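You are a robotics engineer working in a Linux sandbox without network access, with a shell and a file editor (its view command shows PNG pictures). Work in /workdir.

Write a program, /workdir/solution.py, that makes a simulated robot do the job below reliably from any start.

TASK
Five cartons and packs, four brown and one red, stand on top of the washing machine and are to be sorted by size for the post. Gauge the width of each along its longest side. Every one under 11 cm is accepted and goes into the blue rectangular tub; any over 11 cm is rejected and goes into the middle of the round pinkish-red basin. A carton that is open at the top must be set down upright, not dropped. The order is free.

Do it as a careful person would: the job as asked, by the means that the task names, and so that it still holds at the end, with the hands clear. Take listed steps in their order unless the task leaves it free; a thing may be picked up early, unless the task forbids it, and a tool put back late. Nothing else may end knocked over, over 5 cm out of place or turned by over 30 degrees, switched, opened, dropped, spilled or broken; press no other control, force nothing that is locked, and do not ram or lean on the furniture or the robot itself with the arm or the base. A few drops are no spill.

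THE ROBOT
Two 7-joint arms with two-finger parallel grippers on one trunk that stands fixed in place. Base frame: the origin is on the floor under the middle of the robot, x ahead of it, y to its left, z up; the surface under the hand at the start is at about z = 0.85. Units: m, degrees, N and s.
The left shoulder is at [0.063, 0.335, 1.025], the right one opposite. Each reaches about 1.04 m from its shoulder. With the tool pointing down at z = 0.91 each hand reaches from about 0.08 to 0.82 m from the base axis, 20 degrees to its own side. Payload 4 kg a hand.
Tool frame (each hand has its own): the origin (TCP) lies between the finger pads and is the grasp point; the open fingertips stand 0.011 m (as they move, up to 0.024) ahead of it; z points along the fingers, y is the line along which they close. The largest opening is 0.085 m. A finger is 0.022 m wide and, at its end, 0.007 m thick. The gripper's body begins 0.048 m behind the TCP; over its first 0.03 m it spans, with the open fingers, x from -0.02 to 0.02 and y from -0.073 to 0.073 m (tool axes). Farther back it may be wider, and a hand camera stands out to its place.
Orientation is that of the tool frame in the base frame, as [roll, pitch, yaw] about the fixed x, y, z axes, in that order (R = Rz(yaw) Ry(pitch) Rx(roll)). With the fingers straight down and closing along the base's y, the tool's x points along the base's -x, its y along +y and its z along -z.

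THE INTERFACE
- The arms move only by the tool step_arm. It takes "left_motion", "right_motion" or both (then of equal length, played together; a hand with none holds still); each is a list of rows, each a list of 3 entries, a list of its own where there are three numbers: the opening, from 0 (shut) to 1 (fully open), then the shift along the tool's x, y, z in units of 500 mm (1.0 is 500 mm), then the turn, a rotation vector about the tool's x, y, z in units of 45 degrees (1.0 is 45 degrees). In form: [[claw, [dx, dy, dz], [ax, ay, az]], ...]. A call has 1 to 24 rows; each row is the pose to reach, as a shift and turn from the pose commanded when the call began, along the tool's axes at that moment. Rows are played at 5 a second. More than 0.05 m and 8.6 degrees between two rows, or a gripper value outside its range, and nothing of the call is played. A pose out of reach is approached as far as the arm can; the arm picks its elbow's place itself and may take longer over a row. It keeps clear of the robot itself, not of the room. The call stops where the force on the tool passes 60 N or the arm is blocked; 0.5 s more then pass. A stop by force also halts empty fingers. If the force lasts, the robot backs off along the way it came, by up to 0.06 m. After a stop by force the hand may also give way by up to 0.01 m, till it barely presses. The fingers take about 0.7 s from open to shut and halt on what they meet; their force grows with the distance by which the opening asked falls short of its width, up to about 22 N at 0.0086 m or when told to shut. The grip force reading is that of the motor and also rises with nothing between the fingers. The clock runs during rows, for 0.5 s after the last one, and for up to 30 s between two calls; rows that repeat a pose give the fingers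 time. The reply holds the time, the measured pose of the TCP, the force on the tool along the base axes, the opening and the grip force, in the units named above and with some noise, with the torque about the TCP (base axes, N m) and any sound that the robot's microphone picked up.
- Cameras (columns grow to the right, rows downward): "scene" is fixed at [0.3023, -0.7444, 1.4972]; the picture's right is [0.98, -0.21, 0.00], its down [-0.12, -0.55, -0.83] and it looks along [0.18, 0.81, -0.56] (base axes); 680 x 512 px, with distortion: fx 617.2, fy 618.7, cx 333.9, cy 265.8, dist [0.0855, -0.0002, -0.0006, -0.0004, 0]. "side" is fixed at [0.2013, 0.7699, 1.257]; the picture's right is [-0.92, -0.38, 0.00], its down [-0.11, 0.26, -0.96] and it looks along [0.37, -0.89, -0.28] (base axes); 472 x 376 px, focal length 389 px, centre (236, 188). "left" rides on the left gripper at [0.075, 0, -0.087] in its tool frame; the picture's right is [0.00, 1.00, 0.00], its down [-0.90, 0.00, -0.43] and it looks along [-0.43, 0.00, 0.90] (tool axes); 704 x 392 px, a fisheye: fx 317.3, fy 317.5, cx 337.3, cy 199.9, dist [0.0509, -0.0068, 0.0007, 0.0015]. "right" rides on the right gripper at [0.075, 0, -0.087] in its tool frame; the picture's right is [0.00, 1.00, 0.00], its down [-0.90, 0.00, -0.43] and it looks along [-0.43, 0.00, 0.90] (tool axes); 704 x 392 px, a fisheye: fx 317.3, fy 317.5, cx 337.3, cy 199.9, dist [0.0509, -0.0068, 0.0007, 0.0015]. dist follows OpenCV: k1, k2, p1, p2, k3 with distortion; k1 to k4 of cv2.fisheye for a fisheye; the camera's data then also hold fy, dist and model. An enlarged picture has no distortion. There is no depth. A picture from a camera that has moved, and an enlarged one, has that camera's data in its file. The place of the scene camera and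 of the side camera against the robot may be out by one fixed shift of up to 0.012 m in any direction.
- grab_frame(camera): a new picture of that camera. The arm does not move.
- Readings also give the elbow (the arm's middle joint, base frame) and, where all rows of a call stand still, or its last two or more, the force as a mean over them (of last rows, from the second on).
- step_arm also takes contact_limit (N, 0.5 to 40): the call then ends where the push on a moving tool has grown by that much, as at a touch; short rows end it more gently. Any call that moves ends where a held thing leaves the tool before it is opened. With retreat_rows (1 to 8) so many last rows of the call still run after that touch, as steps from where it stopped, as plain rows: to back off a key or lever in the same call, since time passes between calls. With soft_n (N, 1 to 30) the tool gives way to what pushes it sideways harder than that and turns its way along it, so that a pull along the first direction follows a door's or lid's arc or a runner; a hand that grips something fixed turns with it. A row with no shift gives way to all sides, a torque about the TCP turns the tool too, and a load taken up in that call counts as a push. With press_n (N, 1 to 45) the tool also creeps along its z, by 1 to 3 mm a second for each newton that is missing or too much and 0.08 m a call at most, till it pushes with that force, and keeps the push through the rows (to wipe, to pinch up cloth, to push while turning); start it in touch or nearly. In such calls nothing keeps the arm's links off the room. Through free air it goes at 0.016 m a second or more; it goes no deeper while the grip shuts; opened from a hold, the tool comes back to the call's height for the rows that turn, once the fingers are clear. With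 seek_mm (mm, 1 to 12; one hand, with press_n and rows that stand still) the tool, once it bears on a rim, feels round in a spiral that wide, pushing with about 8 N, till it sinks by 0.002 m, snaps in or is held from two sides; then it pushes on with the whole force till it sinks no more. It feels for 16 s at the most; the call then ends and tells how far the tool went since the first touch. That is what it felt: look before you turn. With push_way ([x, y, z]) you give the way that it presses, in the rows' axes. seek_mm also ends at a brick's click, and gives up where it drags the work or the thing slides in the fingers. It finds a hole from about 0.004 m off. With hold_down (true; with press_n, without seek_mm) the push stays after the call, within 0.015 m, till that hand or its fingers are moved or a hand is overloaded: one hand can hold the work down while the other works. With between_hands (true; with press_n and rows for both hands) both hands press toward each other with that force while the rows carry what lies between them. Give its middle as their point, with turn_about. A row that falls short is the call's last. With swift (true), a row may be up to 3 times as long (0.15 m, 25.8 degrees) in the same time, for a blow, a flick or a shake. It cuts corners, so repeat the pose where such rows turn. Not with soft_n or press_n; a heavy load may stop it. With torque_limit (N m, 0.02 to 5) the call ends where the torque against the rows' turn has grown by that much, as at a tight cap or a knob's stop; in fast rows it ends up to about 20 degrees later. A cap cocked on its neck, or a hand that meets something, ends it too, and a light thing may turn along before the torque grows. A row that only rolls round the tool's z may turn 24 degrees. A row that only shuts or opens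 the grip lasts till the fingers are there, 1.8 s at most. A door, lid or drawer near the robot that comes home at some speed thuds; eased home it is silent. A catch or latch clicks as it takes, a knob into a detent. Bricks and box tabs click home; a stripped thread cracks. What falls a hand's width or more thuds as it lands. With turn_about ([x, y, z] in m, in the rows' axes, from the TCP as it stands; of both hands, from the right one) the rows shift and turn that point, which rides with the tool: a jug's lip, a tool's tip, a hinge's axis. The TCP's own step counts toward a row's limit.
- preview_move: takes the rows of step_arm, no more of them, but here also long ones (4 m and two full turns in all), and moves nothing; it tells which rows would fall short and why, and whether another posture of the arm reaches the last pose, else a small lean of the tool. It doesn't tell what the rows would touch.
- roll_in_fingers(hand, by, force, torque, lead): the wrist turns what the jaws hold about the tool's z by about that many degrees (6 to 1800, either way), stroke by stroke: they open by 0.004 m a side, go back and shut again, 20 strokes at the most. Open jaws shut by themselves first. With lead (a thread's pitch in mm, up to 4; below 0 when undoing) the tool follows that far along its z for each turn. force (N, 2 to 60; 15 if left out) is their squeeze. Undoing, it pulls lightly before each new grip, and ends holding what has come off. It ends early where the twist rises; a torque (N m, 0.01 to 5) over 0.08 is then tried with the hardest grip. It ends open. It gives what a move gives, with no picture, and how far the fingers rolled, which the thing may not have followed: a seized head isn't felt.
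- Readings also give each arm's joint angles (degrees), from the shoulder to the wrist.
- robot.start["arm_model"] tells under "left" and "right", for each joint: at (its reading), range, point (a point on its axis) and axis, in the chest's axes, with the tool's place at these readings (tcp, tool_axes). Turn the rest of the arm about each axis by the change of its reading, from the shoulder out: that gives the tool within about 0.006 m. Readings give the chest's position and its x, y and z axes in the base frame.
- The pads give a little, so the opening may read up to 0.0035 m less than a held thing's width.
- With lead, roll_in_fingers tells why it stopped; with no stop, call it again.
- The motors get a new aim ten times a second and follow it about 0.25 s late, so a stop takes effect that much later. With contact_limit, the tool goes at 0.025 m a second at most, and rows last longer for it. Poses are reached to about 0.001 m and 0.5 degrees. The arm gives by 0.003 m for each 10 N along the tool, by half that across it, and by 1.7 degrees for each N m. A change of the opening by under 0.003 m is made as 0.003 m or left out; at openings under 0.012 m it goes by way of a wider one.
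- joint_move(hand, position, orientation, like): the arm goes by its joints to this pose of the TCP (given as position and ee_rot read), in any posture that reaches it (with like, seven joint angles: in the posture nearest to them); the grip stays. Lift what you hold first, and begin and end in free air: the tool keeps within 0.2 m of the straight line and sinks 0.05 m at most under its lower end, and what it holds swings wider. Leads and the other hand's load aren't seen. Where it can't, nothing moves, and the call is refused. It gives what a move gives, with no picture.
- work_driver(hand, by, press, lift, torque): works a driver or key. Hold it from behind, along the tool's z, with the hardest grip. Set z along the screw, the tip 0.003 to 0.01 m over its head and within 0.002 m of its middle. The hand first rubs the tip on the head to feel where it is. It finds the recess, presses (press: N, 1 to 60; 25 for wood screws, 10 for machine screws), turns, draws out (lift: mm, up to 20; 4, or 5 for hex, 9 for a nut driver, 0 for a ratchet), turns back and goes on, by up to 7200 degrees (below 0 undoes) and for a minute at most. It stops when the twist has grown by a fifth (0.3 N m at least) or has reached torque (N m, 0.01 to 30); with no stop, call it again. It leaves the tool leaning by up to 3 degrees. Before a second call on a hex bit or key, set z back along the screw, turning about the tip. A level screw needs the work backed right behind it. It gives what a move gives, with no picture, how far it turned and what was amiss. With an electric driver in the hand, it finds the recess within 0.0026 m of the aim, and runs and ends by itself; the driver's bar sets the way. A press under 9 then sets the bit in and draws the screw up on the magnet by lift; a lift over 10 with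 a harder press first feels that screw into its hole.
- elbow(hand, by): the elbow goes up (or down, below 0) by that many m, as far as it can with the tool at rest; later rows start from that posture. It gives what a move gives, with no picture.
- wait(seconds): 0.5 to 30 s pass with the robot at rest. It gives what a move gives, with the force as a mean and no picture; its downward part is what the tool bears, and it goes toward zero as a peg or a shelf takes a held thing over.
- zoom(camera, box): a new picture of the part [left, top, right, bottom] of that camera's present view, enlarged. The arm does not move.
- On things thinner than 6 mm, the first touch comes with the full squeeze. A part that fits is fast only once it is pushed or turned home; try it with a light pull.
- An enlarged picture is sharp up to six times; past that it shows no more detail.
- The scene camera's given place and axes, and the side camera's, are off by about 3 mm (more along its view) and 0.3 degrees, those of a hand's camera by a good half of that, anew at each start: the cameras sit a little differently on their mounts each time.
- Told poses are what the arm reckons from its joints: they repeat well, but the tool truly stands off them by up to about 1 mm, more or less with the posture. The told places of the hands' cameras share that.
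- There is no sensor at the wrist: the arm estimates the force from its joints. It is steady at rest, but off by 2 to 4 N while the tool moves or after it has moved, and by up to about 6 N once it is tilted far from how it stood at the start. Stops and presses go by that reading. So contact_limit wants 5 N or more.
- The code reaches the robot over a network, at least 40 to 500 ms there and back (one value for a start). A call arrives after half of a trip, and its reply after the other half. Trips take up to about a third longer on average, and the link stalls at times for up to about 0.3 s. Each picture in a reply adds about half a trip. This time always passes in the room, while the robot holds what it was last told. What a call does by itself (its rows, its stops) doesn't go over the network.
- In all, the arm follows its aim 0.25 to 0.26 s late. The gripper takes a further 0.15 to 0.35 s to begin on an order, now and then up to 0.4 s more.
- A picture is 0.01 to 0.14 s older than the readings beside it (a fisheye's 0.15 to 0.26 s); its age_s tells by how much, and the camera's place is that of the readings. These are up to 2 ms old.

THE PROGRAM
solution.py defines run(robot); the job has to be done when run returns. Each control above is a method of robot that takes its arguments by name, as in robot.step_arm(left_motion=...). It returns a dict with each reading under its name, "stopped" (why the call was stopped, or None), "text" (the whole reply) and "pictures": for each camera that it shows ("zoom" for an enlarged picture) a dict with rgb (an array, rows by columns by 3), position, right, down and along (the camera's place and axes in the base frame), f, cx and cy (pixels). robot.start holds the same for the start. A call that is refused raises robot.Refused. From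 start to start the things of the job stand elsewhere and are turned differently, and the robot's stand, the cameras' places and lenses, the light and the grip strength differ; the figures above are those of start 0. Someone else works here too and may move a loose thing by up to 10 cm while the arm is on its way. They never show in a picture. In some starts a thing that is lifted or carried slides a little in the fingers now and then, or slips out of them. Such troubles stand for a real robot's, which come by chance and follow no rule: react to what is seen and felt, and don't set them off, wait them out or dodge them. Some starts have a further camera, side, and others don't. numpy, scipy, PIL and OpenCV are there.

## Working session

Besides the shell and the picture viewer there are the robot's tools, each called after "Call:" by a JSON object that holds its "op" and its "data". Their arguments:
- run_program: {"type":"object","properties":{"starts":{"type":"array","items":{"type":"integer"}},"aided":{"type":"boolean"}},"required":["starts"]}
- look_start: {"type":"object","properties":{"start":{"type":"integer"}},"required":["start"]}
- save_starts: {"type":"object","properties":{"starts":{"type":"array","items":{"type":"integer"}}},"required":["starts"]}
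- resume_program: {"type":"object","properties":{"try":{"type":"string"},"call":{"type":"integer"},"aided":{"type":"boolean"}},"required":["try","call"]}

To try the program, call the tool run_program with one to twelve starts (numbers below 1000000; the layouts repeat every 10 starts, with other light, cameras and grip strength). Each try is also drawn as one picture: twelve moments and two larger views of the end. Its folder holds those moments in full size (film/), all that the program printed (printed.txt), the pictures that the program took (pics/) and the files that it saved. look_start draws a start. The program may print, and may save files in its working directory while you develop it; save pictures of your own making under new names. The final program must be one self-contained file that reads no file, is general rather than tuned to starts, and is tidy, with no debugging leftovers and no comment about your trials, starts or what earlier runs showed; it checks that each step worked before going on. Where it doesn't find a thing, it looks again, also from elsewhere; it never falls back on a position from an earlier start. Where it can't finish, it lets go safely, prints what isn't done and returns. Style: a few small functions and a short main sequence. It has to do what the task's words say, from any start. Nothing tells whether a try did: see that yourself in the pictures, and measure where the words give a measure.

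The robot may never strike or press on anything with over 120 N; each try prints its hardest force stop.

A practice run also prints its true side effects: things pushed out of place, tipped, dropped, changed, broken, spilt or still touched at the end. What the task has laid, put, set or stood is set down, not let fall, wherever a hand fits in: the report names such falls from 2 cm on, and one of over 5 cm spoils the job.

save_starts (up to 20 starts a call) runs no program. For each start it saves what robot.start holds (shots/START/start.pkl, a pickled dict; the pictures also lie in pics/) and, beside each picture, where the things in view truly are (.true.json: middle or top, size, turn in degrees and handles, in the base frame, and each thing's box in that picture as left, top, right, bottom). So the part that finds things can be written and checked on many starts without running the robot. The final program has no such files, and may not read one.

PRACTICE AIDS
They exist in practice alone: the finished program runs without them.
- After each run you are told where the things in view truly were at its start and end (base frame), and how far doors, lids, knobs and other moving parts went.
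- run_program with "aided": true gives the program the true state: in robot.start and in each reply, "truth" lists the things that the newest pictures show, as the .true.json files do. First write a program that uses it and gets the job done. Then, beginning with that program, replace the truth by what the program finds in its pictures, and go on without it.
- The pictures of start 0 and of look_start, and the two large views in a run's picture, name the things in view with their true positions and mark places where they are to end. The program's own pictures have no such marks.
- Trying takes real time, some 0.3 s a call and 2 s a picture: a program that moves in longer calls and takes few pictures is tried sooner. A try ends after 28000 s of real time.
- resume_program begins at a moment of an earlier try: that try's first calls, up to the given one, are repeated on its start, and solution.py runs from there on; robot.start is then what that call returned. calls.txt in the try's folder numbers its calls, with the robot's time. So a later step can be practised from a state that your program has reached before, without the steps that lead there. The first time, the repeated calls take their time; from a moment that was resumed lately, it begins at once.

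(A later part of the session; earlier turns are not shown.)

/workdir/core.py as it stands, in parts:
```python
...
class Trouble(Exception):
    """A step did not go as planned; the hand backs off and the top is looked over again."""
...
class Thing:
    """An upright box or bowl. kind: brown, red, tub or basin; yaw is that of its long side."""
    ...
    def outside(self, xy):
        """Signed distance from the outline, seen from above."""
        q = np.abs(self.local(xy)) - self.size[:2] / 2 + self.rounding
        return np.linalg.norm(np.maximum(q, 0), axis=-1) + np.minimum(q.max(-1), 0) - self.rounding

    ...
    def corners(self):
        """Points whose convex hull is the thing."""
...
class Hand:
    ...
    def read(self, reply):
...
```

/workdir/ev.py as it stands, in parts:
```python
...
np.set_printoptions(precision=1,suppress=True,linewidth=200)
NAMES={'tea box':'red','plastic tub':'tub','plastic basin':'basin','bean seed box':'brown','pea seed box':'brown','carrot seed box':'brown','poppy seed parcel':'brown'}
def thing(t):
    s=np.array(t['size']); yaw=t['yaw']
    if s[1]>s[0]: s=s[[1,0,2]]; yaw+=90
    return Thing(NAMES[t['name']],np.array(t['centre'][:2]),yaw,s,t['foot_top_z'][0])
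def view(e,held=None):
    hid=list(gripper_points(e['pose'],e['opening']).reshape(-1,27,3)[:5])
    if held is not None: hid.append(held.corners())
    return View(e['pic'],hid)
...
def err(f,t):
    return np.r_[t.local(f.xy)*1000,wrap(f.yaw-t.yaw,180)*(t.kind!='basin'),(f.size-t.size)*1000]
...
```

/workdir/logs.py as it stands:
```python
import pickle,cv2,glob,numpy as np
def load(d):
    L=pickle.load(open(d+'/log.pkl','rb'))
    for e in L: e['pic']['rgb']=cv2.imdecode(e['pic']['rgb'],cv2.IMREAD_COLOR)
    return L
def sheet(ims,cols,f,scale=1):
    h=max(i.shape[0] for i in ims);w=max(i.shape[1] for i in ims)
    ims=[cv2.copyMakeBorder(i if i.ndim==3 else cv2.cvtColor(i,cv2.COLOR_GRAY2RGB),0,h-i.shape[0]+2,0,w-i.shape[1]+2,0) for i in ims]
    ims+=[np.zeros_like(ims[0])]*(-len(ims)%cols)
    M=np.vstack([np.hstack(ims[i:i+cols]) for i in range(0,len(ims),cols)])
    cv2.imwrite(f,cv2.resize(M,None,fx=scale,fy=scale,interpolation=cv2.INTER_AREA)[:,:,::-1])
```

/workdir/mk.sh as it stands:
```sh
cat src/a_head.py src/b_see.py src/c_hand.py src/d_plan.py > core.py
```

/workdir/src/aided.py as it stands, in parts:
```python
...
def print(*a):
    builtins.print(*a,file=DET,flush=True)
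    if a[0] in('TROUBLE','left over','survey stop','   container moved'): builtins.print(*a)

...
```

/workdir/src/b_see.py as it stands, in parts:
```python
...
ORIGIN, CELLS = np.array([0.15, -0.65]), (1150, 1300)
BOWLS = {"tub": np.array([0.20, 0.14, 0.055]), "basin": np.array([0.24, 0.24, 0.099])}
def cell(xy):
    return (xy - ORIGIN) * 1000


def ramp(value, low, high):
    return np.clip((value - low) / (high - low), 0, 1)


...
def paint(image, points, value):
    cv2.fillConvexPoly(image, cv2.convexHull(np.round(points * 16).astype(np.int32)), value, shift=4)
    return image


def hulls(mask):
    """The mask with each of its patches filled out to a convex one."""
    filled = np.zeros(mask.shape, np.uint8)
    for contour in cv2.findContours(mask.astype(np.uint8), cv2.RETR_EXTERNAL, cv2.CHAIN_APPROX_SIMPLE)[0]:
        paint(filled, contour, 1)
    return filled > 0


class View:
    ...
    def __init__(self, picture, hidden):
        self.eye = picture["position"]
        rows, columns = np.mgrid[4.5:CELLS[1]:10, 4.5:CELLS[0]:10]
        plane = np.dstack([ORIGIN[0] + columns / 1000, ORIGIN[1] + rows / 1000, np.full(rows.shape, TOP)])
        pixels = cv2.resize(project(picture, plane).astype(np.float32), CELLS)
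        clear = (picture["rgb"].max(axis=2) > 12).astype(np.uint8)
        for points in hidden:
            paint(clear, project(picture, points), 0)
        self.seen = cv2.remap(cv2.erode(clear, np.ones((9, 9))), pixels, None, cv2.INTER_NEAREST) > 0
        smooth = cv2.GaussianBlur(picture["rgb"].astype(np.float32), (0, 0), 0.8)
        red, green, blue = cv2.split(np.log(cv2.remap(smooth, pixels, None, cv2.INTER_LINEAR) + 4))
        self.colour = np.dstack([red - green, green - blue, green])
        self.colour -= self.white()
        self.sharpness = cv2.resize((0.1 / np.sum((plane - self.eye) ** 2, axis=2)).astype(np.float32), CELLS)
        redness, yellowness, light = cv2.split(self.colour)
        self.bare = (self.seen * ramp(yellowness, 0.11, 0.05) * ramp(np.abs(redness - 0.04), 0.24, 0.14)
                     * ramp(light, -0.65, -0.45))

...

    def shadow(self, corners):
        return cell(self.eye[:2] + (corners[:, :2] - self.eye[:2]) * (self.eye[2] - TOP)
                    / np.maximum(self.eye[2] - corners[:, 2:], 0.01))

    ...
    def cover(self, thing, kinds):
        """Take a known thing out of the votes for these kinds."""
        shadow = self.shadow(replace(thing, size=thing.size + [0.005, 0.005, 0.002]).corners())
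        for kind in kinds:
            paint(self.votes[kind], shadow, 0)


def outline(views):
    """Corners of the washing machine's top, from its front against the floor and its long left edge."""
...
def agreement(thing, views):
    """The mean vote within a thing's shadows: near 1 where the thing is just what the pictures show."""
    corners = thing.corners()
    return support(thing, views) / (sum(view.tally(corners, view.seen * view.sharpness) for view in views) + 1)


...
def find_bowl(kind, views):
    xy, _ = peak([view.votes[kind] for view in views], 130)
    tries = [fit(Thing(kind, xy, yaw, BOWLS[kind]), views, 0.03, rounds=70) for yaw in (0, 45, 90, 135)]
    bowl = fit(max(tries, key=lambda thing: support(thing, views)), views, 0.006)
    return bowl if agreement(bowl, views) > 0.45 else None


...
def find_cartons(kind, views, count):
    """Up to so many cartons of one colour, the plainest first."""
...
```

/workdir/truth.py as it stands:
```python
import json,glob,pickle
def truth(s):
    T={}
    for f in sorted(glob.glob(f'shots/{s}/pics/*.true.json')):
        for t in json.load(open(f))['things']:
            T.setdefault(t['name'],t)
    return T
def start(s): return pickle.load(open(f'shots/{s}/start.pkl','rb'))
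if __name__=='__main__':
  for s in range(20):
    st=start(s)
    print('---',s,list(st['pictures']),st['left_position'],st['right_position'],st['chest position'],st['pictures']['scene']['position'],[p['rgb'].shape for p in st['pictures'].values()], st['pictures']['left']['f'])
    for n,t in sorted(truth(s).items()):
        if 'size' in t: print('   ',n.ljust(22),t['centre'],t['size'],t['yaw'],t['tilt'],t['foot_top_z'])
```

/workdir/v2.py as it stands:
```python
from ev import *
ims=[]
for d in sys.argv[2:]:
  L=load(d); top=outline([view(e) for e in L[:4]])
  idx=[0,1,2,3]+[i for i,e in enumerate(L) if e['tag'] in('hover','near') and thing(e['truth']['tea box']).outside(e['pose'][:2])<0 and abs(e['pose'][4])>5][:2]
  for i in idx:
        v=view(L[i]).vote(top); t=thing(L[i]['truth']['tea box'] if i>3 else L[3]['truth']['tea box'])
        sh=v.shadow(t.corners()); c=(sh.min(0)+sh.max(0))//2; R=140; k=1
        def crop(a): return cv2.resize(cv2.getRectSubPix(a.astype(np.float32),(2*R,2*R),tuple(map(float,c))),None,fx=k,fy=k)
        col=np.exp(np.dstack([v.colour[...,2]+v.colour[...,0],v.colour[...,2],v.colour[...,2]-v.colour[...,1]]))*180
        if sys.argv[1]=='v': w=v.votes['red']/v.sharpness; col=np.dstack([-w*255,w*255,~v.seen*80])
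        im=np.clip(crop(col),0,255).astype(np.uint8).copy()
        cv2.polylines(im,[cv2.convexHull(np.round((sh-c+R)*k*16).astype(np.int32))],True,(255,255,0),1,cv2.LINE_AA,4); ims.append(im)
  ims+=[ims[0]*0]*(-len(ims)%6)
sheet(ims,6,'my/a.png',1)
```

View /workdir/my/a.png

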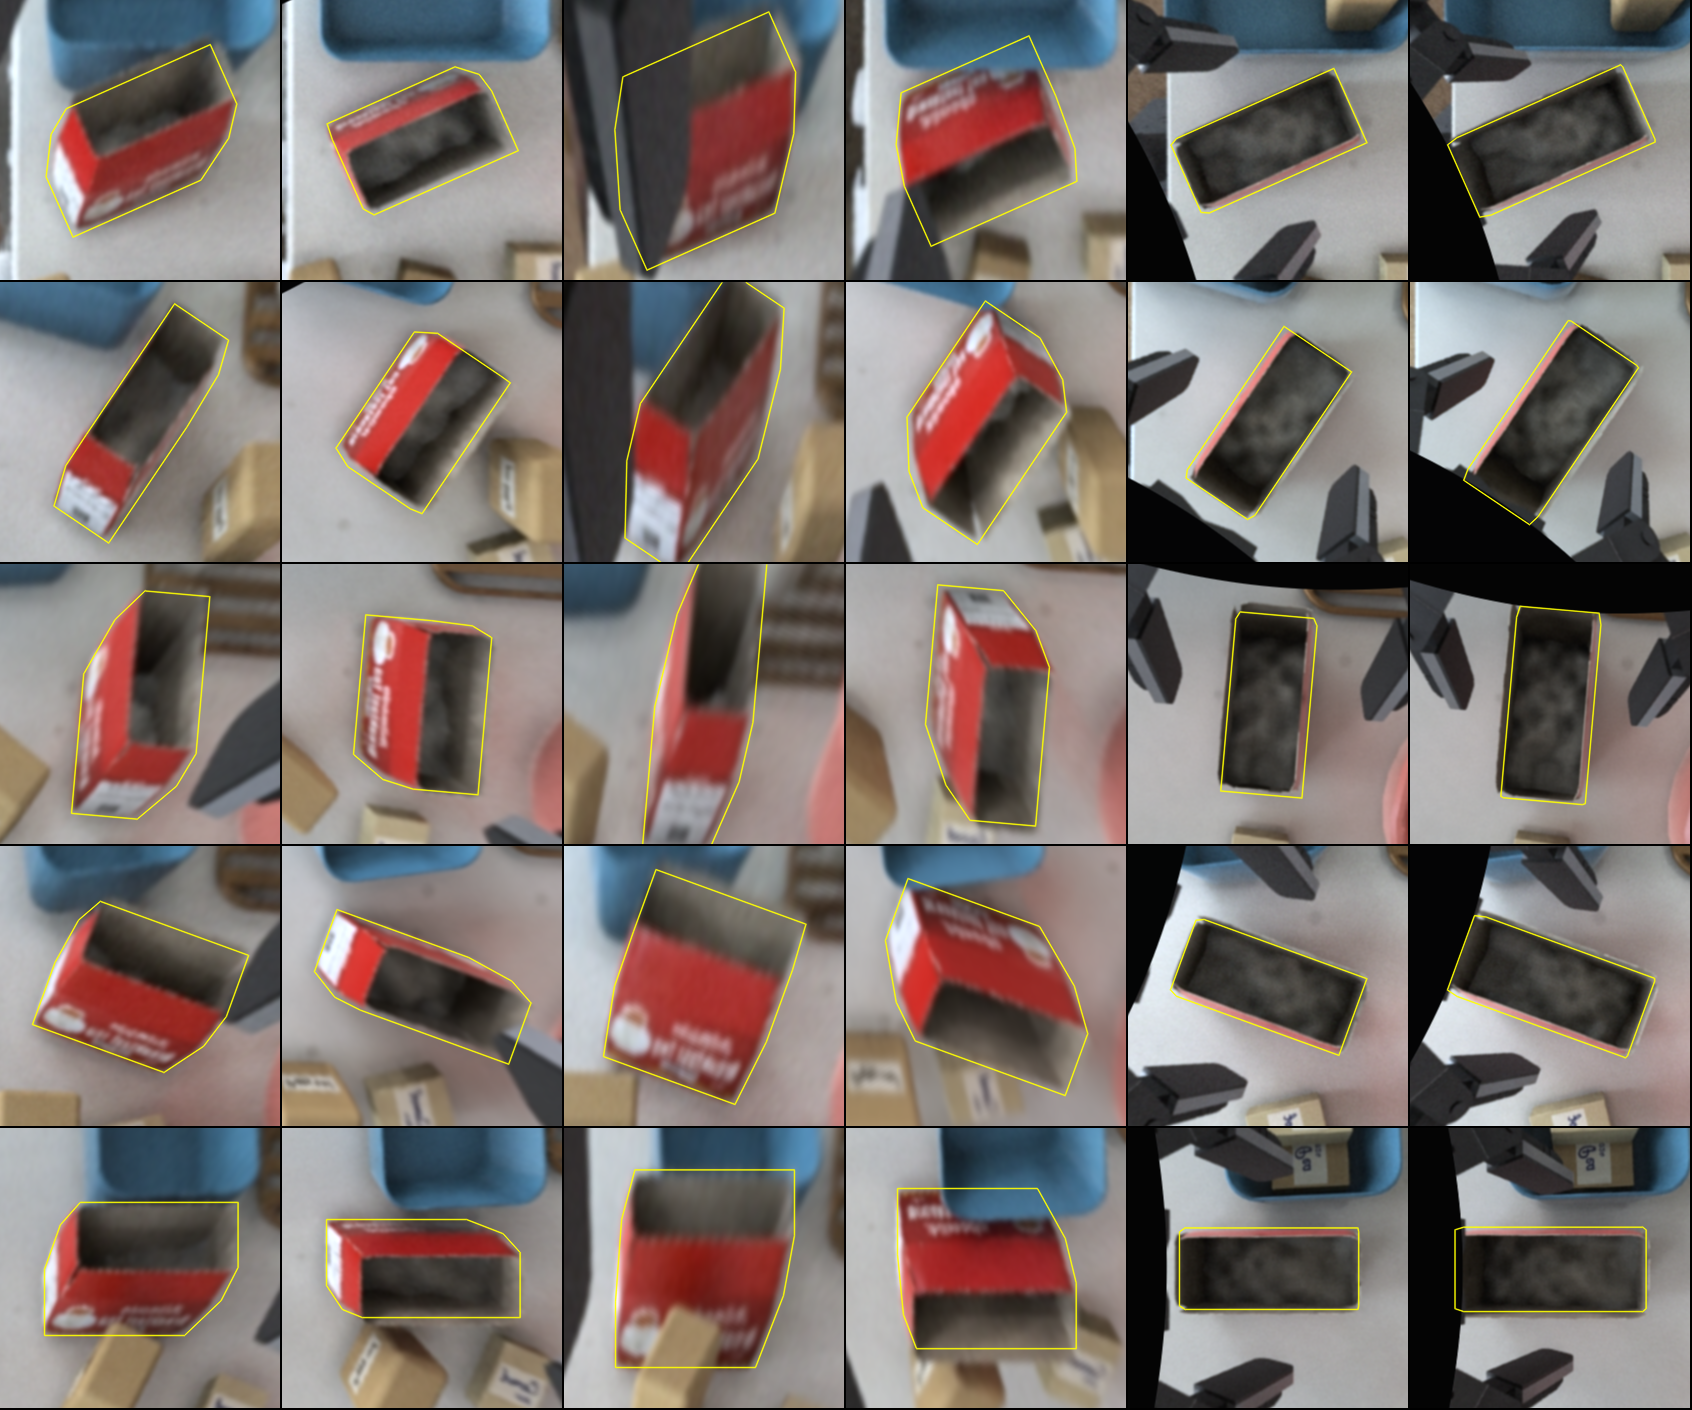

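```bash
cd /workdir && cat > v5.py <<'EOF'
from ev import *
import json
from truth import truth
import matplotlib; matplotlib.use('Agg'); import matplotlib.pyplot as plt
S={k:[] for k in('flat','parcel','tea','trivet','table','basin','tub')}
rng=np.random.default_rng(0)
for d in sys.argv[1:]:
  L=load(d); s=int(d.split('start')[1]); TT=truth(s%10)
  tv=[t for k,t in TT.items() if 'trivet' in k][0]; tv=Thing('brown',np.array(tv['centre'][:2]),tv['yaw'],np.array(tv['size']))
  top=outline([view(e) for e in L[:4]])
  for i in [0,1,2,3,4,5]:
    v=view(L[i]); T={k:thing(t) for k,t in L[max(i,3)]['truth'].items()}; T['trivet']=tv
    M={k:paint(np.zeros(v.seen.shape,np.uint8),v.shadow(t.corners()),1) for k,t in T.items()}
    n=sum(cv2.dilate(m,np.ones((7,7))) for m in M.values())
    on=paint(np.zeros(v.seen.shape,np.uint8),cell(top*1+[[.02,.25],[.02,-.01],[-.05,.25],[-.05,-.01]]),1)
    for k,m in list(M.items())+[('table',None)]:
        sel=((on>0)&(n==0) if m is None else (cv2.erode(m,np.ones((7,7)))>0)&(n==1))&v.seen
        c=v.colour[sel]
        if len(c): S[{'tea box':'tea','poppy seed parcel':'parcel','plastic tub':'tub','plastic basin':'basin','trivet':'trivet','table':'table'}.get(k,'flat')].append(c[rng.integers(0,len(c),min(len(c)//10+1,1500))])
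f,ax=plt.subplots(3,7,figsize=(20,10))
for j,(k,c) in enumerate(S.items()):
    c=np.concatenate(c)
    for i,(a,b,r) in enumerate([(0,1,[[-.7,1.6],[-.4,.7]]),(1,2,[[-.4,.7],[-2,.4]]),(0,2,[[-.7,1.6],[-2,.4]])]):
        ax[i,j].hist2d(c[:,a],c[:,b],100,r,norm=matplotlib.colors.LogNorm()); ax[i,j].grid(); ax[i,j].set_title(k+' '+['rg','gb','L'][a]+'/'+['rg','gb','L'][b])
plt.tight_layout(); plt.savefig('my/a.png',dpi=90)
EOF
python3 v5.py runs/004* runs/005* runs/006*
```

```text
Traceback (most recent call last):
  File "/workdir/v5.py", line 4, in <module>
    import matplotlib; matplotlib.use('Agg'); import matplotlib.pyplot as plt
    ^^^^^^^^^^^^^^^^^
ModuleNotFoundError: No module named 'matplotlib'
```

View /workdir/my/a.png

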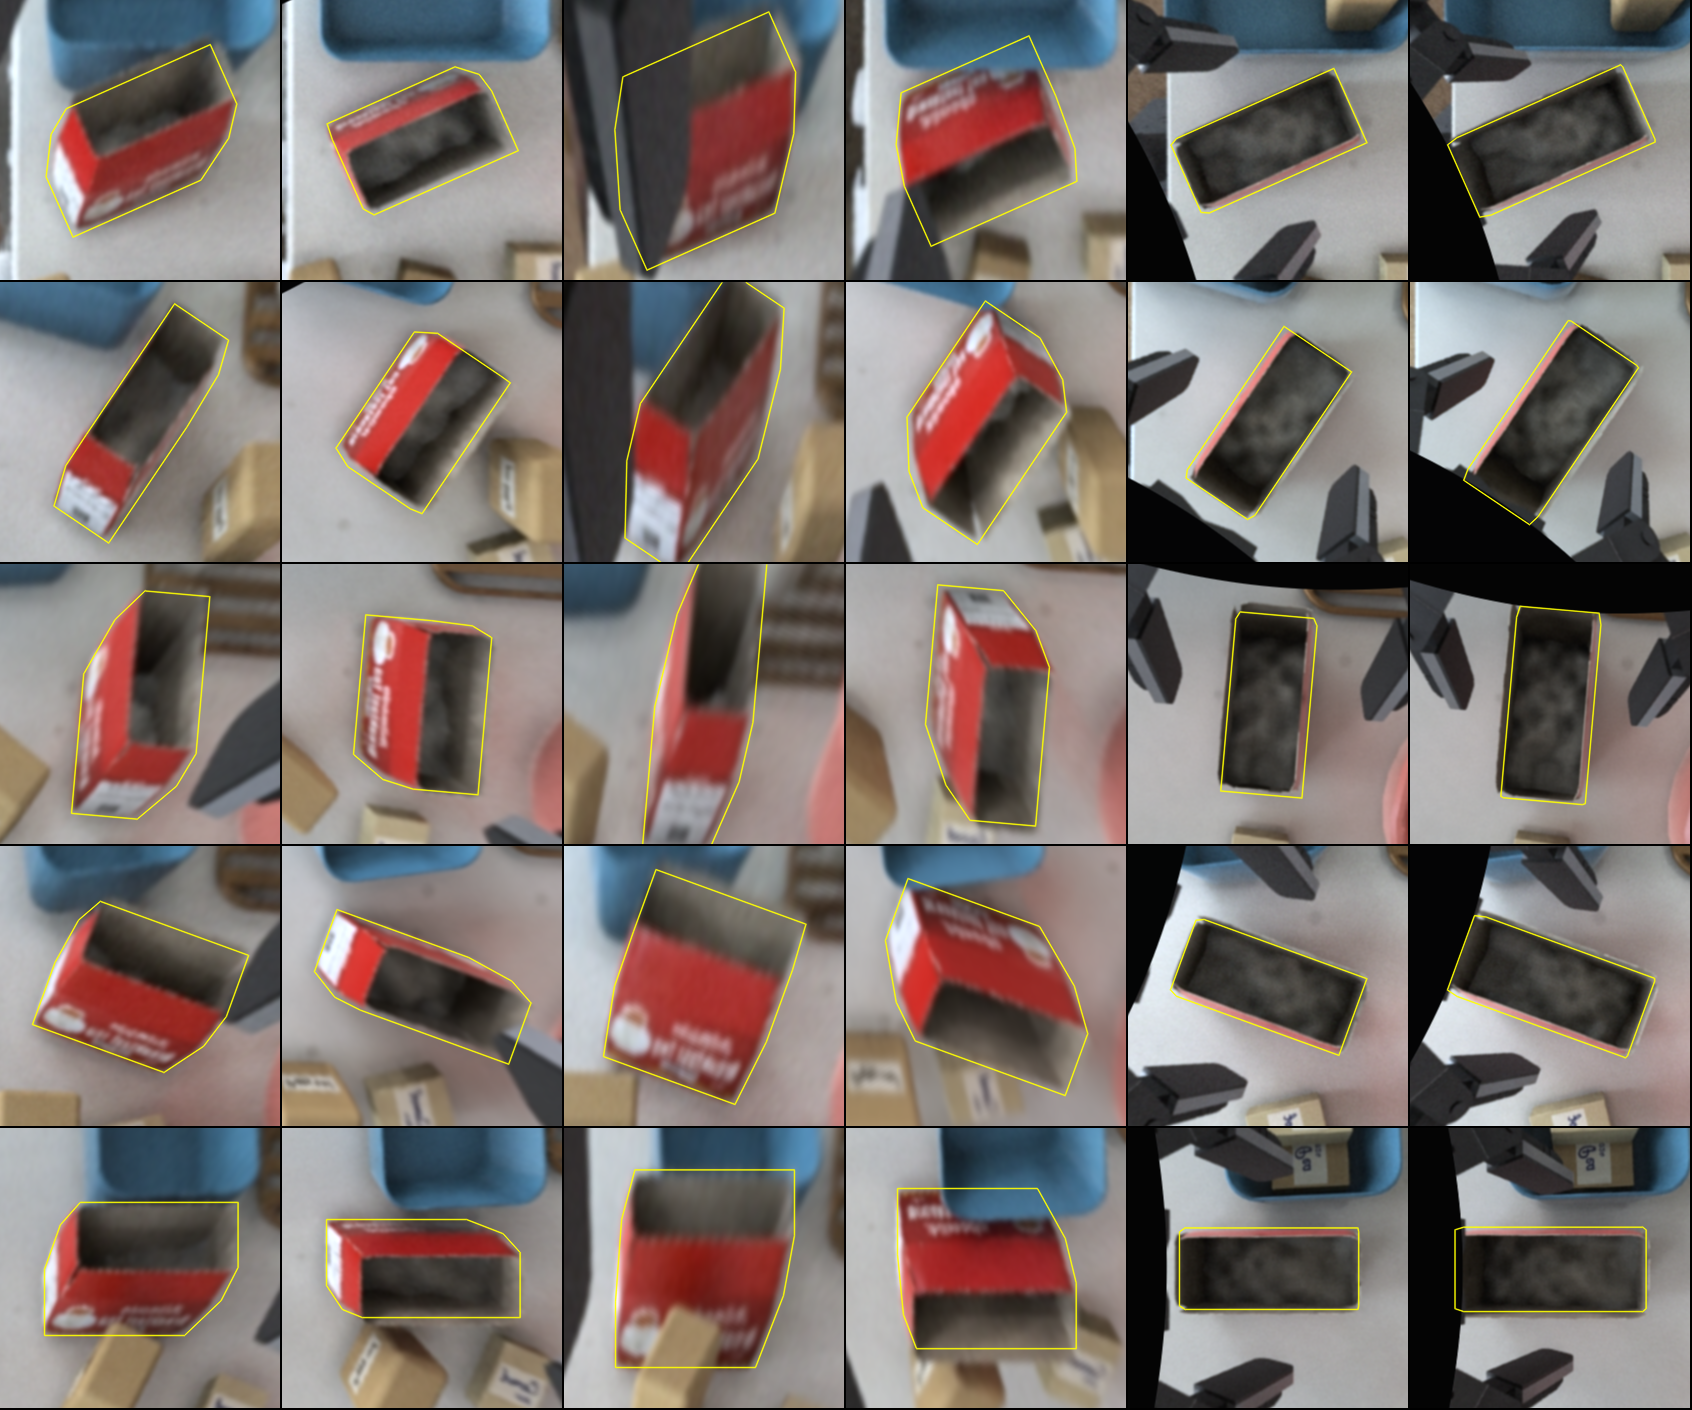

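```bash
cd /workdir && python3 - <<'EOF'
s=open('v5.py').read()
s=s.replace("import matplotlib; matplotlib.use('Agg'); import matplotlib.pyplot as plt\n","")
s=s[:s.index('f,ax=')]+'''ims=[]
for a,b,r in [(0,1,[[-.6,1.6],[-.4,.7]]),(2,1,[[-1.8,.4],[-.4,.7]])]:
  for k,c in S.items():
    c=np.concatenate(c); H=np.histogram2d(c[:,b],c[:,a],110,r[::-1])[0]; H=np.log1p(H); H=(H/H.max()*255).astype(np.uint8)[::-1]
    im=cv2.resize(cv2.applyColorMap(H,cv2.COLORMAP_TURBO)[...,::-1],(396,330),interpolation=0).copy()
    for x in np.arange(r[0][0],r[0][1],.2):
        X=int((x-r[0][0])/2.2*396); im[::3,X]=255; cv2.putText(im,'%.1f'%x,(X,325),0,.33,(255,255,255))
    for y in np.arange(-.3,.7,.1):
        Y=int((.7-y)/1.1*330); im[Y,::3]=255; cv2.putText(im,'%.1f'%y,(0,Y),0,.33,(255,255,255))
    cv2.putText(im,k+' x='+['rg','gb','L'][a],(200,18),0,.6,(255,255,0),2); ims.append(im)
  ims.append(im*0)
sheet(ims,4,'my/a.png')
'''
open('v5.py','w').write(s)
EOF
python3 v5.py runs/004* runs/005* runs/006*
```

```text
Traceback (most recent call last):
  File "/workdir/v5.py", line 8, in <module>
    tv=[t for k,t in TT.items() if 'trivet' in k][0]; tv=Thing('brown',np.array(tv['centre'][:2]),tv['yaw'],np.array(tv['size']))
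       ~~~~~~~~~~~~~~~~~~~~~~~~~~~~~~~~~~~~~~~~~~^^^
IndexError: list index out of range
```

View /workdir/my/a.png

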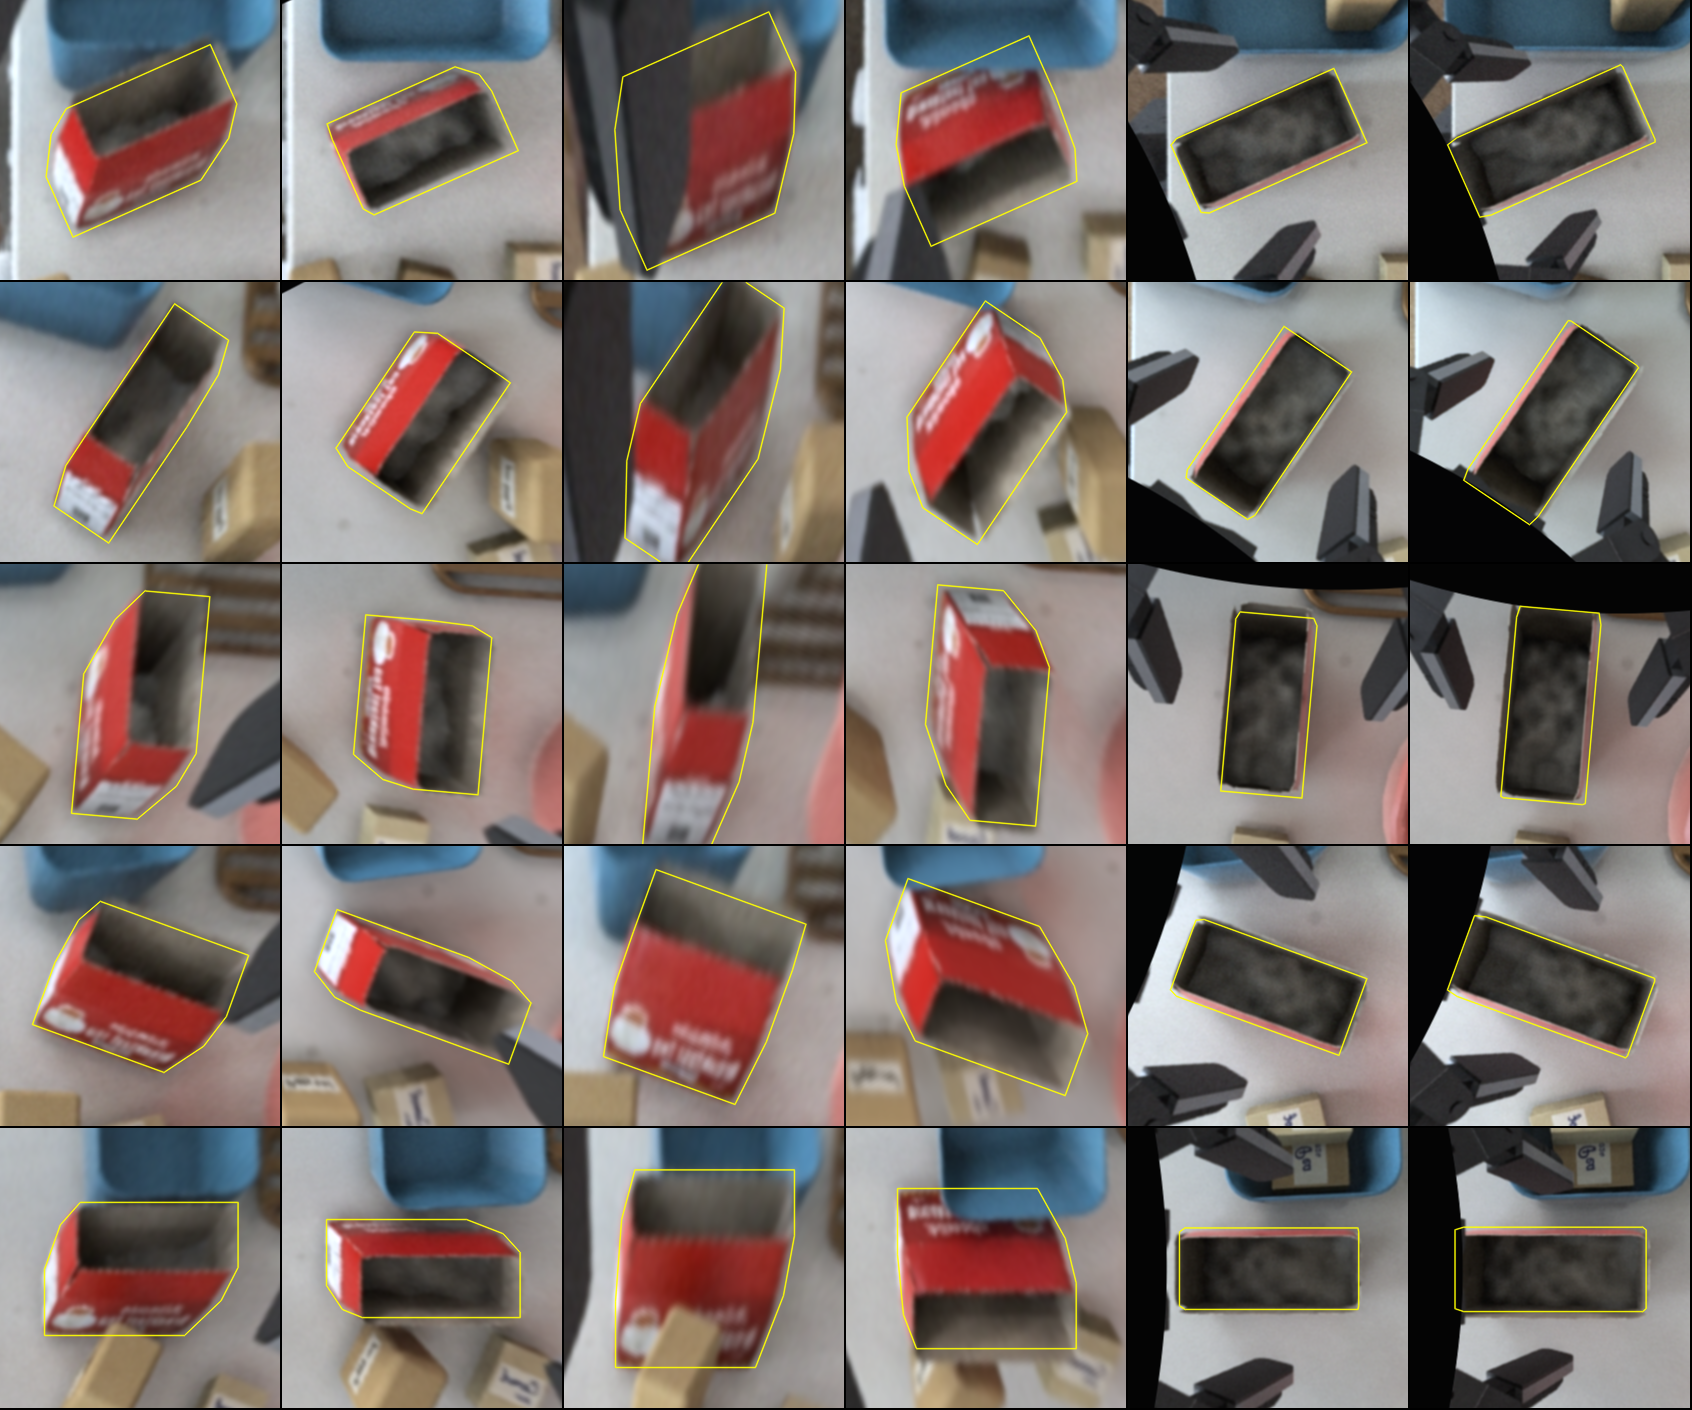

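```bash
cd /workdir && python3 -c "
from truth import truth
for s in range(10): print(s,[(k,t.get('centre'),t.get('size')) for k,t in truth(s).items() if 'seed' not in k and 'plastic' not in k and 'tea' not in k])
" | cut -c1-600
```

```text
0 [('washing machine power button', [0.359, -0.178, 0.76], None), ('washing machine program dial', [0.351, -0.023, 0.776], None), ('washing machine soap drawer', [0.442, 0.158, 0.77], None), ('paper cup', [0.69, -0.235, 0.898], [0.066, 0.066, 0.08])]
1 [('washing machine program dial', [0.401, -0.023, 0.776], None), ('washing machine power button', [0.409, -0.178, 0.76], None), ('paper cup', [0.74, -0.235, 0.898], [0.066, 0.066, 0.08]), ('washing machine soap drawer', [0.492, 0.158, 0.77], None), ('bottle cap', [0.77, -0.388, 1.064], [0.033, 0.033, 0.014]), ('metal trivet', [0.775, -0.215, 0.854], [0.17, 0.15, 0.008])]
2 [('paper cup', [0.69, -0.185, 0.898], [0.066, 0.066, 0.08]), ('bottle cap', [0.72, -0.338, 1.064], [0.033, 0.033, 0.014]), ('small water bottle', [0.72, -0.338, 0.964], [0.062, 0.062, 0.208]), ('metal trivet', [0.725, -0.165, 0.854], [0.17, 0.15, 0.008]), ('washing machine program dial', [0.351, 0.027, 0.776], None), ('washing machine soap drawer', [0.442, 0.208, 0.77], None)]
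3 [('washing machine soap drawer', [0.442, 0.108, 0.77], None), ('bottle cap', [0.72, -0.438, 1.064], [0.033, 0.033, 0.014]), ('paper cup', [0.69, -0.285, 0.898], [0.066, 0.066, 0.08]), ('washing machine power button', [0.359, -0.228, 0.76], None), ('washing machine start button', [0.359, -0.333, 0.76], None), ('washing machine program dial', [0.351, -0.073, 0.776], None), ('small water bottle', [0.72, -0.438, 0.964], [0.062, 0.062, 0.208])]
4 [('paper cup', [0.69, -0.235, 0.898], [0.066, 0.066, 0.08]), ('bottle cap', [0.72, -0.388, 1.064], [0.033, 0.033, 0.014]), ('washing machine soap drawer', [0.442, 0.158, 0.77], None), ('washing machine program dial', [0.351, -0.023, 0.776], None), ('small water bottle', [0.72, -0.388, 0.964], [0.062, 0.062, 0.208]), ('metal trivet', [0.725, -0.215, 0.854], [0.17, 0.15, 0.008])]
5 [('paper cup', [0.69, -0.285, 0.898], [0.066, 0.066, 0.08]), ('washing machine soap drawer', [0.442, 0.108, 0.77], None), ('washing machine power button', [0.359, -0.228, 0.76], None), ('washing machine program dial', [0.351, -0.073, 0.776], None), ('bottle cap', [0.72, -0.438, 1.064], [0.033, 0.033, 0.014]), ('metal trivet', [0.725, -0.265, 0.854], [0.17, 0.15, 0.008]), ('small water bottle', [0.72, -0.438, 0.964], [0.062, 0.062, 0.208])]
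6 [('washing machine program dial', [0.401, -0.023, 0.776], None)]
7 [('washing machine power button', [0.409, -0.128, 0.76], None), ('washing machine program dial', [0.401, 0.027, 0.776], None)]
8 [('washing machine program dial', [0.401, -0.023, 0.776], None), ('washing machine power button', [0.409, -0.178, 0.76], None), ('washing machine soap drawer', [0.492, 0.158, 0.77], None), ('washing machine start button', [0.409, -0.283, 0.76], None)]
9 [('washing machine program dial', [0.401, -0.023, 0.776], None), ('washing machine soap drawer', [0.492, 0.158, 0.77], None), ('paper cup', [0.74, -0.235, 0.898], [0.066, 0.066, 0.08]), ('bottle cap', [0.77, -0.388, 1.064], [0.033, 0.033, 0.014]), ('metal trivet', [0.775, -0.215, 0.854], [0.17, 0.15, 0.008]), ('small water bottle', [0.77, -0.388, 0.964], [0.062, 0.062, 0.208])]
```

```bash
cd /workdir && sed -i "s/^  tv=\[t for.*/  c=TT['washing machine program dial']['centre']; tv=Thing('brown',np.array([c[0]+.374,c[1]-.192]),0,np.array([.17,.15,.008]))/" v5.py && python3 v5.py runs/004* runs/005* runs/006* && echo ok
```

```text
ok
```

View /workdir/my/a.png

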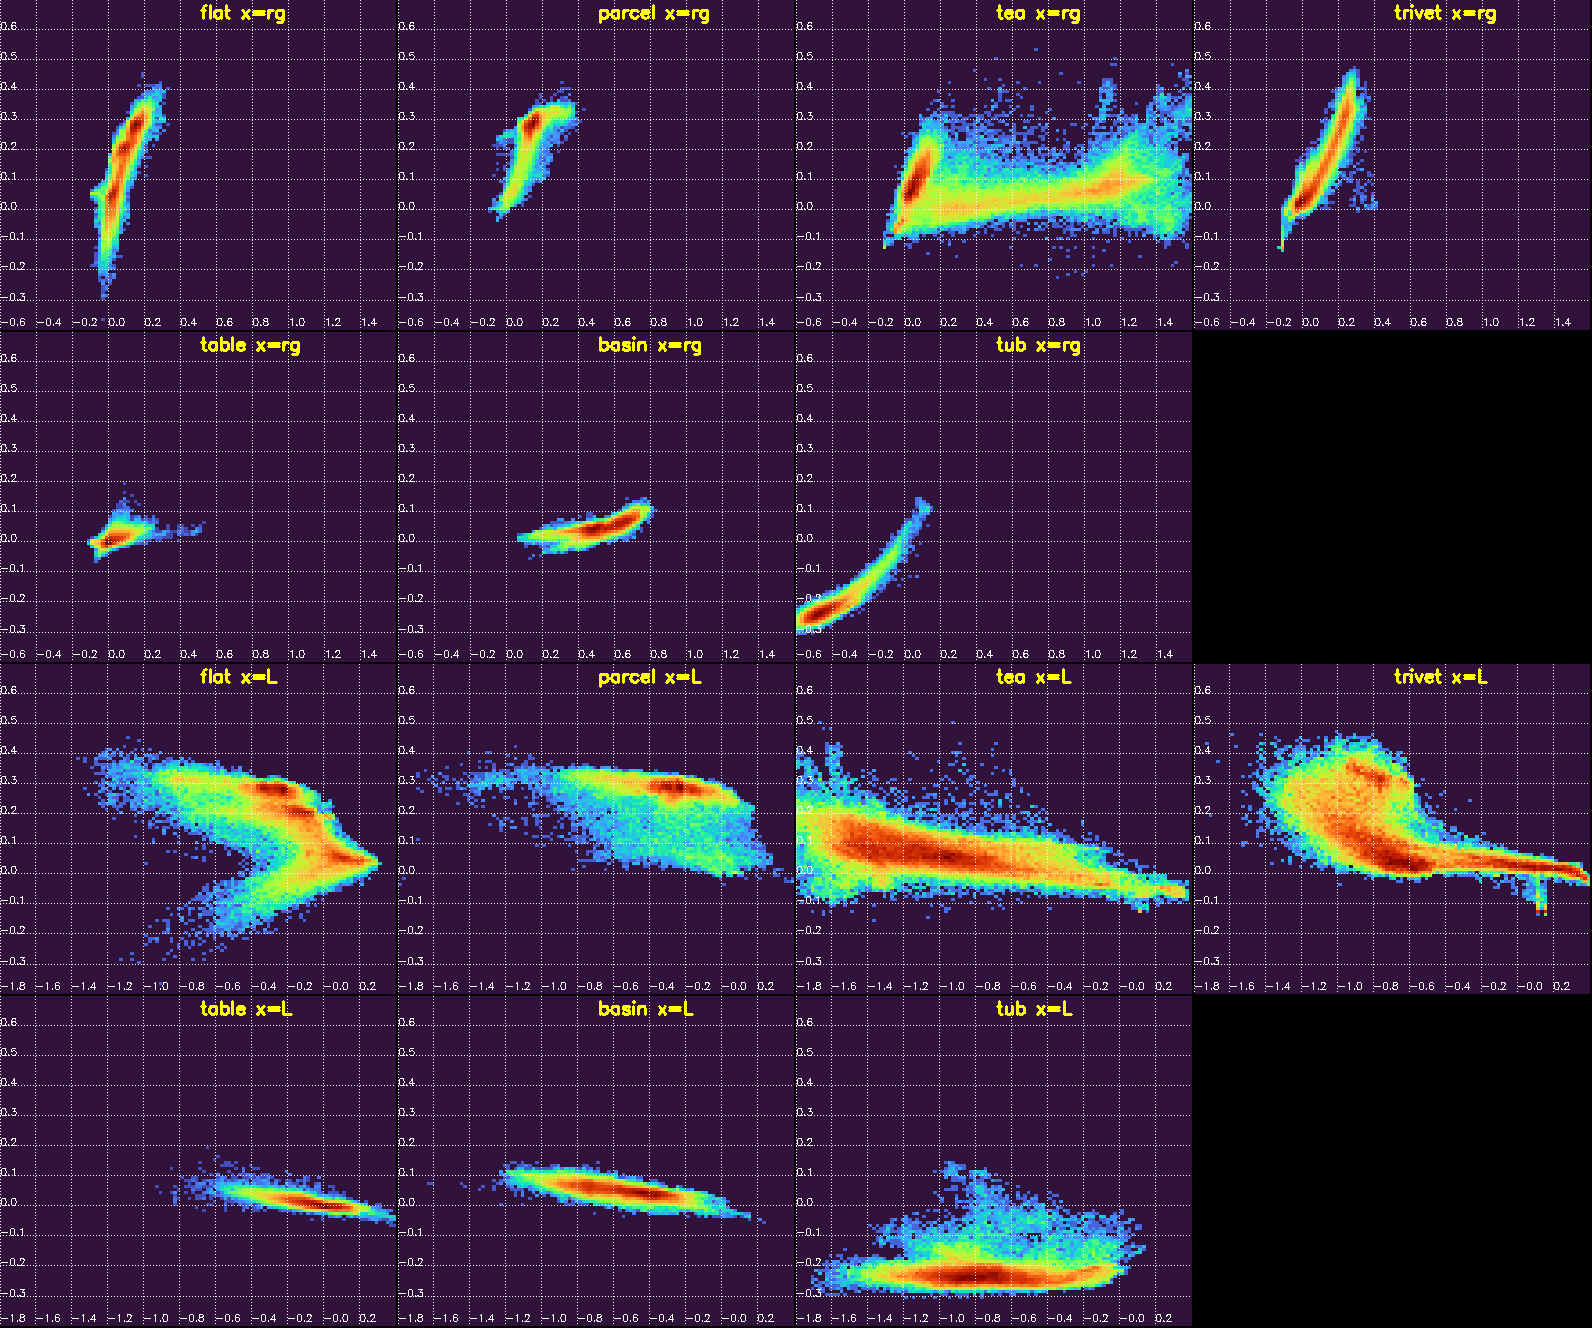

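```bash
cd /workdir && python3 - <<'EOF'
s=open('src/b_see.py').read()
a=s.index("        self.colour = np.dstack([red - green"); b=s.index("    def shadow(")
s=s[:a]+'''        self.colour = np.dstack([red - green, green - blue + 0.08 * green, green])
        self.colour -= self.white()
        self.sharpness = cv2.resize((0.1 / np.sum((plane - self.eye) ** 2, axis=2)).astype(np.float32), CELLS)
        redness, yellowness, light = cv2.split(self.colour)
        self.bare = (self.seen * ramp(yellowness, 0.13, 0.09) * ramp(np.abs(redness - 0.05), 0.28, 0.18)
                     * ramp(light, -0.7, -0.45))

    def white(self):
        """The colour of the bare top: the lighter half of what is nearly grey there."""
        (left, near), (right, far) = cell(np.array([[0.42, -0.33], [0.90, 0.21]])).astype(int)
        sample = self.colour[near:far:3, left:right:3][self.seen[near:far:3, left:right:3]]
        grey = sample[(np.abs(sample[:, 0] - 0.07) < 0.2) & (np.abs(sample[:, 1] - 0.47) < 0.18)]
        if len(grey) < 100:
            raise Trouble("the top is not in view")
        grey = grey[grey[:, 1] < np.percentile(grey[:, 1], 25) + 0.08]
        return np.median(grey[grey[:, 2] >= np.median(grey[:, 2])], axis=0)

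    def vote(self, top):
        """Sort the colours; brown and dark count only on the top, as the floor beside it looks the same."""
        redness, yellowness, light = cv2.split(self.colour)
        on_top = paint(np.zeros(light.shape, np.uint8), cell(top), 1) * self.seen
        blue = ramp(redness, -0.15, -0.3) * self.seen
        pink = ramp(redness - np.maximum(yellowness - 0.05, 0) * 1.5, 0.2, 0.34) * self.seen
        scarlet = ramp(redness, 0.75, 1.0) * self.seen
        brown = ramp(yellowness, 0.09, 0.13) * (1 - pink) * on_top
        card = ramp(yellowness, 0.025, 0.06) * (1 - pink) * (1 - blue) * on_top
        dark = ramp(light, -0.45, -0.7) * (1 - blue) * (1 - pink) * ramp(yellowness, 0.18, 0.12) * on_top
        lit = brown * ramp(light, -0.7, -0.5)
        label = cv2.erode(hulls((card > 0.9) & (light > -0.55)), np.ones((7, 7))) * (1 - brown) * (light > -0.7)
        votes = {"brown": np.maximum(lit, 0.5 * brown * (cv2.blur(lit, (31, 31)) > 0.05)) + 0.2 * label
                          - (1 - label) * (self.bare + 0.2 * (blue + pink)),
                 "red": np.max([dark, 0.7 * scarlet, 0.3 * pink, 0.5 * card * (1 - brown)], axis=0)
                        - 0.35 * self.bare * (1 - card) - 0.2 * (blue + lit),
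                 "tub": 1.3 * hulls(blue > 0.5) - np.maximum(self.bare, 0.3) * (1 - hulls(blue > 0.5)),
                 "basin": pink * (1 - scarlet) - (1 - hulls(pink > 0.5)) * np.maximum(self.bare, 0.3)}
        self.votes = {kind: (vote - 0.02).astype(np.float32) * self.seen * self.sharpness for kind, vote in votes.items()}
        return self

'''+s[b:]
s=s.replace("    return filled > 0\n","    return filled\n").replace("1.3 * hulls","hulls")
open('src/b_see.py','w').write(s)
EOF
cat > ev2.py <<'EOF'
from ev import *
from multiprocessing import Pool
cv2.setNumThreads(1)
def one(d):
    L=load(d); out=[]; top=None
    starts=[i for i,e in enumerate(L) if e['tag']=='survey' and (i==0 or L[i-1]['tag']!='survey')]
    for i in starts[:NS]:
        V=[view(e) for e in L[i:i+4]]
        if top is None: top=outline(V)
        [v.vote(top) for v in V]
        T={k:thing(t) for k,t in L[i+3]['truth'].items()}
        tub,basin=T['plastic tub'],T['plastic basin']
        packed=[t for t in T.values() if not t.hollow and (tub.outside(t.xy)<0 or basin.outside(t.xy)<0)]
        F=[find_bowl(k,V) for k in BOWLS]
        for v in V:
            v.cover(F[1],['red'])
            for t in packed: v.cover(t,['red','brown'])
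        keep=[{k:x.copy() for k,x in v.votes.items()} for v in V]
        F+=find_cartons('brown',V,4-sum(t.kind=='brown' for t in packed))
        for v in V:
            for f in F[2:]: v.cover(f,['red'])
        F+=find_cartons('red',V,1-sum(t.kind=='red' for t in packed))
        for v,k in zip(V,keep): v.votes=k
        got=set()
        for f in F:
            k=min(T,key=lambda k:np.linalg.norm(T[k].xy-f.xy)); got.add(k); out.append((d,i,k,err(f,T[k]),agreement(f,V)))
        for k,t in T.items():
            if k not in got and t not in packed: print('MISSED',d,i,k)
    return out
def summary(R):
    for cl in ('plastic tub','plastic basin','tea box','poppy','seed box'):
        r=[x for x in R if cl in x[2]]
        if not r: continue
        E=np.array([x[3] for x in r]); A=np.array([x[4] for x in r])
        print(cl.ljust(14),len(r),'mean',E.mean(0),'sd',E.std(0),'min',E.min(0),'max',E.max(0),'agree',np.round([A.min()*100,A.mean()*100]))
NS=int(sys.argv[1]) if __name__=='__main__' else 0
if __name__=='__main__':
    R=sum(Pool(2).map(one,sys.argv[2:]),[])
    for r in R:
        if np.abs(r[3][:2]).max()>7 or np.abs(r[3][2:]).max()>10: print(r[0],r[1],r[2],r[3],round(r[4],2))
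    summary(R)
EOF
sh mk.sh; time python3 ev2.py 1 runs/004* runs/005* runs/006*
```

```text
MISSED runs/005_start3 0 carrot seed box
runs/004_start0 0 tea box [  0.4   1.5   1.8 -12.9   0.1   7. ] 0.53
runs/005_start1 0 tea box [ -0.4   5.2  -0.2 -10.4  -0.8   5.3] 0.54
runs/005_start2 0 tea box [ -0.2  -2.7   6.  -14.1   5.7   8.6] 0.52
runs/005_start3 0 poppy seed parcel [-32.5  -6.5  11.6  73.   -7.9  -9.6] 0.49
runs/005_start5 0 tea box [ -1.9   3.2   0.6  -7.8 -14.3  14.9] 0.48
runs/005_start7 0 tea box [  1.5  -5.2  -1.4 -14.4  11.    1.8] 0.55
runs/005_start9 0 tea box [  1.5   1.6  -6.  -13.9  12.3   0. ] 0.55
runs/006_start4 0 tea box [ -0.8   4.1   1.1 -12.7  -1.8   7. ] 0.53
plastic tub    9 mean [-0.4 -0.8  0.1  0.   0.   0. ] sd [1.3 1.8 0.4 0.  0.  0. ] min [-2.3 -3.9 -0.5  0.   0.   0. ] max [1.5 1.5 0.7 0.  0.  0. ] agree [81. 87.]
plastic basin  9 mean [-0.5 -0.9  0.   0.   0.   0. ] sd [2.3 4.6 0.  0.  0.  0. ] min [-3.4 -6.7 -0.   0.   0.   0. ] max [ 4.   6.7 -0.   0.   0.   0. ] agree [89. 93.]
tea box        9 mean [  0.3   1.4   0.7 -11.7   2.3   6. ] sd [1.9 3.2 3.3 2.3 7.8 4.1] min [ -1.9  -5.2  -6.  -14.4 -14.3   0. ] max [ 4.3  5.2  6.  -7.8 12.3 14.9] agree [48. 52.]
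poppy          9 mean [-4.6 -1.2  1.1  2.6 -5.2 -2. ] sd [10.   2.6  3.8 25.   1.6  2.9] min [-32.5  -6.5  -1.2  -8.6  -7.9  -9.6] max [ 2.2  2.5 11.6 73.  -3.3  1.4] agree [49. 77.]
seed box       26 mean [-0.1 -0.2 -0.1 -2.4 -3.  -1.2] sd [1.8 2.  0.6 2.1 1.9 2.3] min [-3.7 -4.6 -1.9 -8.  -8.6 -5.5] max [ 3.3  3.9  0.8  1.2 -0.5  3. ] agree [47. 60.]
real	0m14.700s
user	0m25.324s
sys	0m0.994s
```

```bash
cd /workdir && python3 v2.py v runs/004_start0 runs/005_start3 runs/005_start5 runs/006_start6 runs/005_start9 && echo ok
```

```text
ok
```

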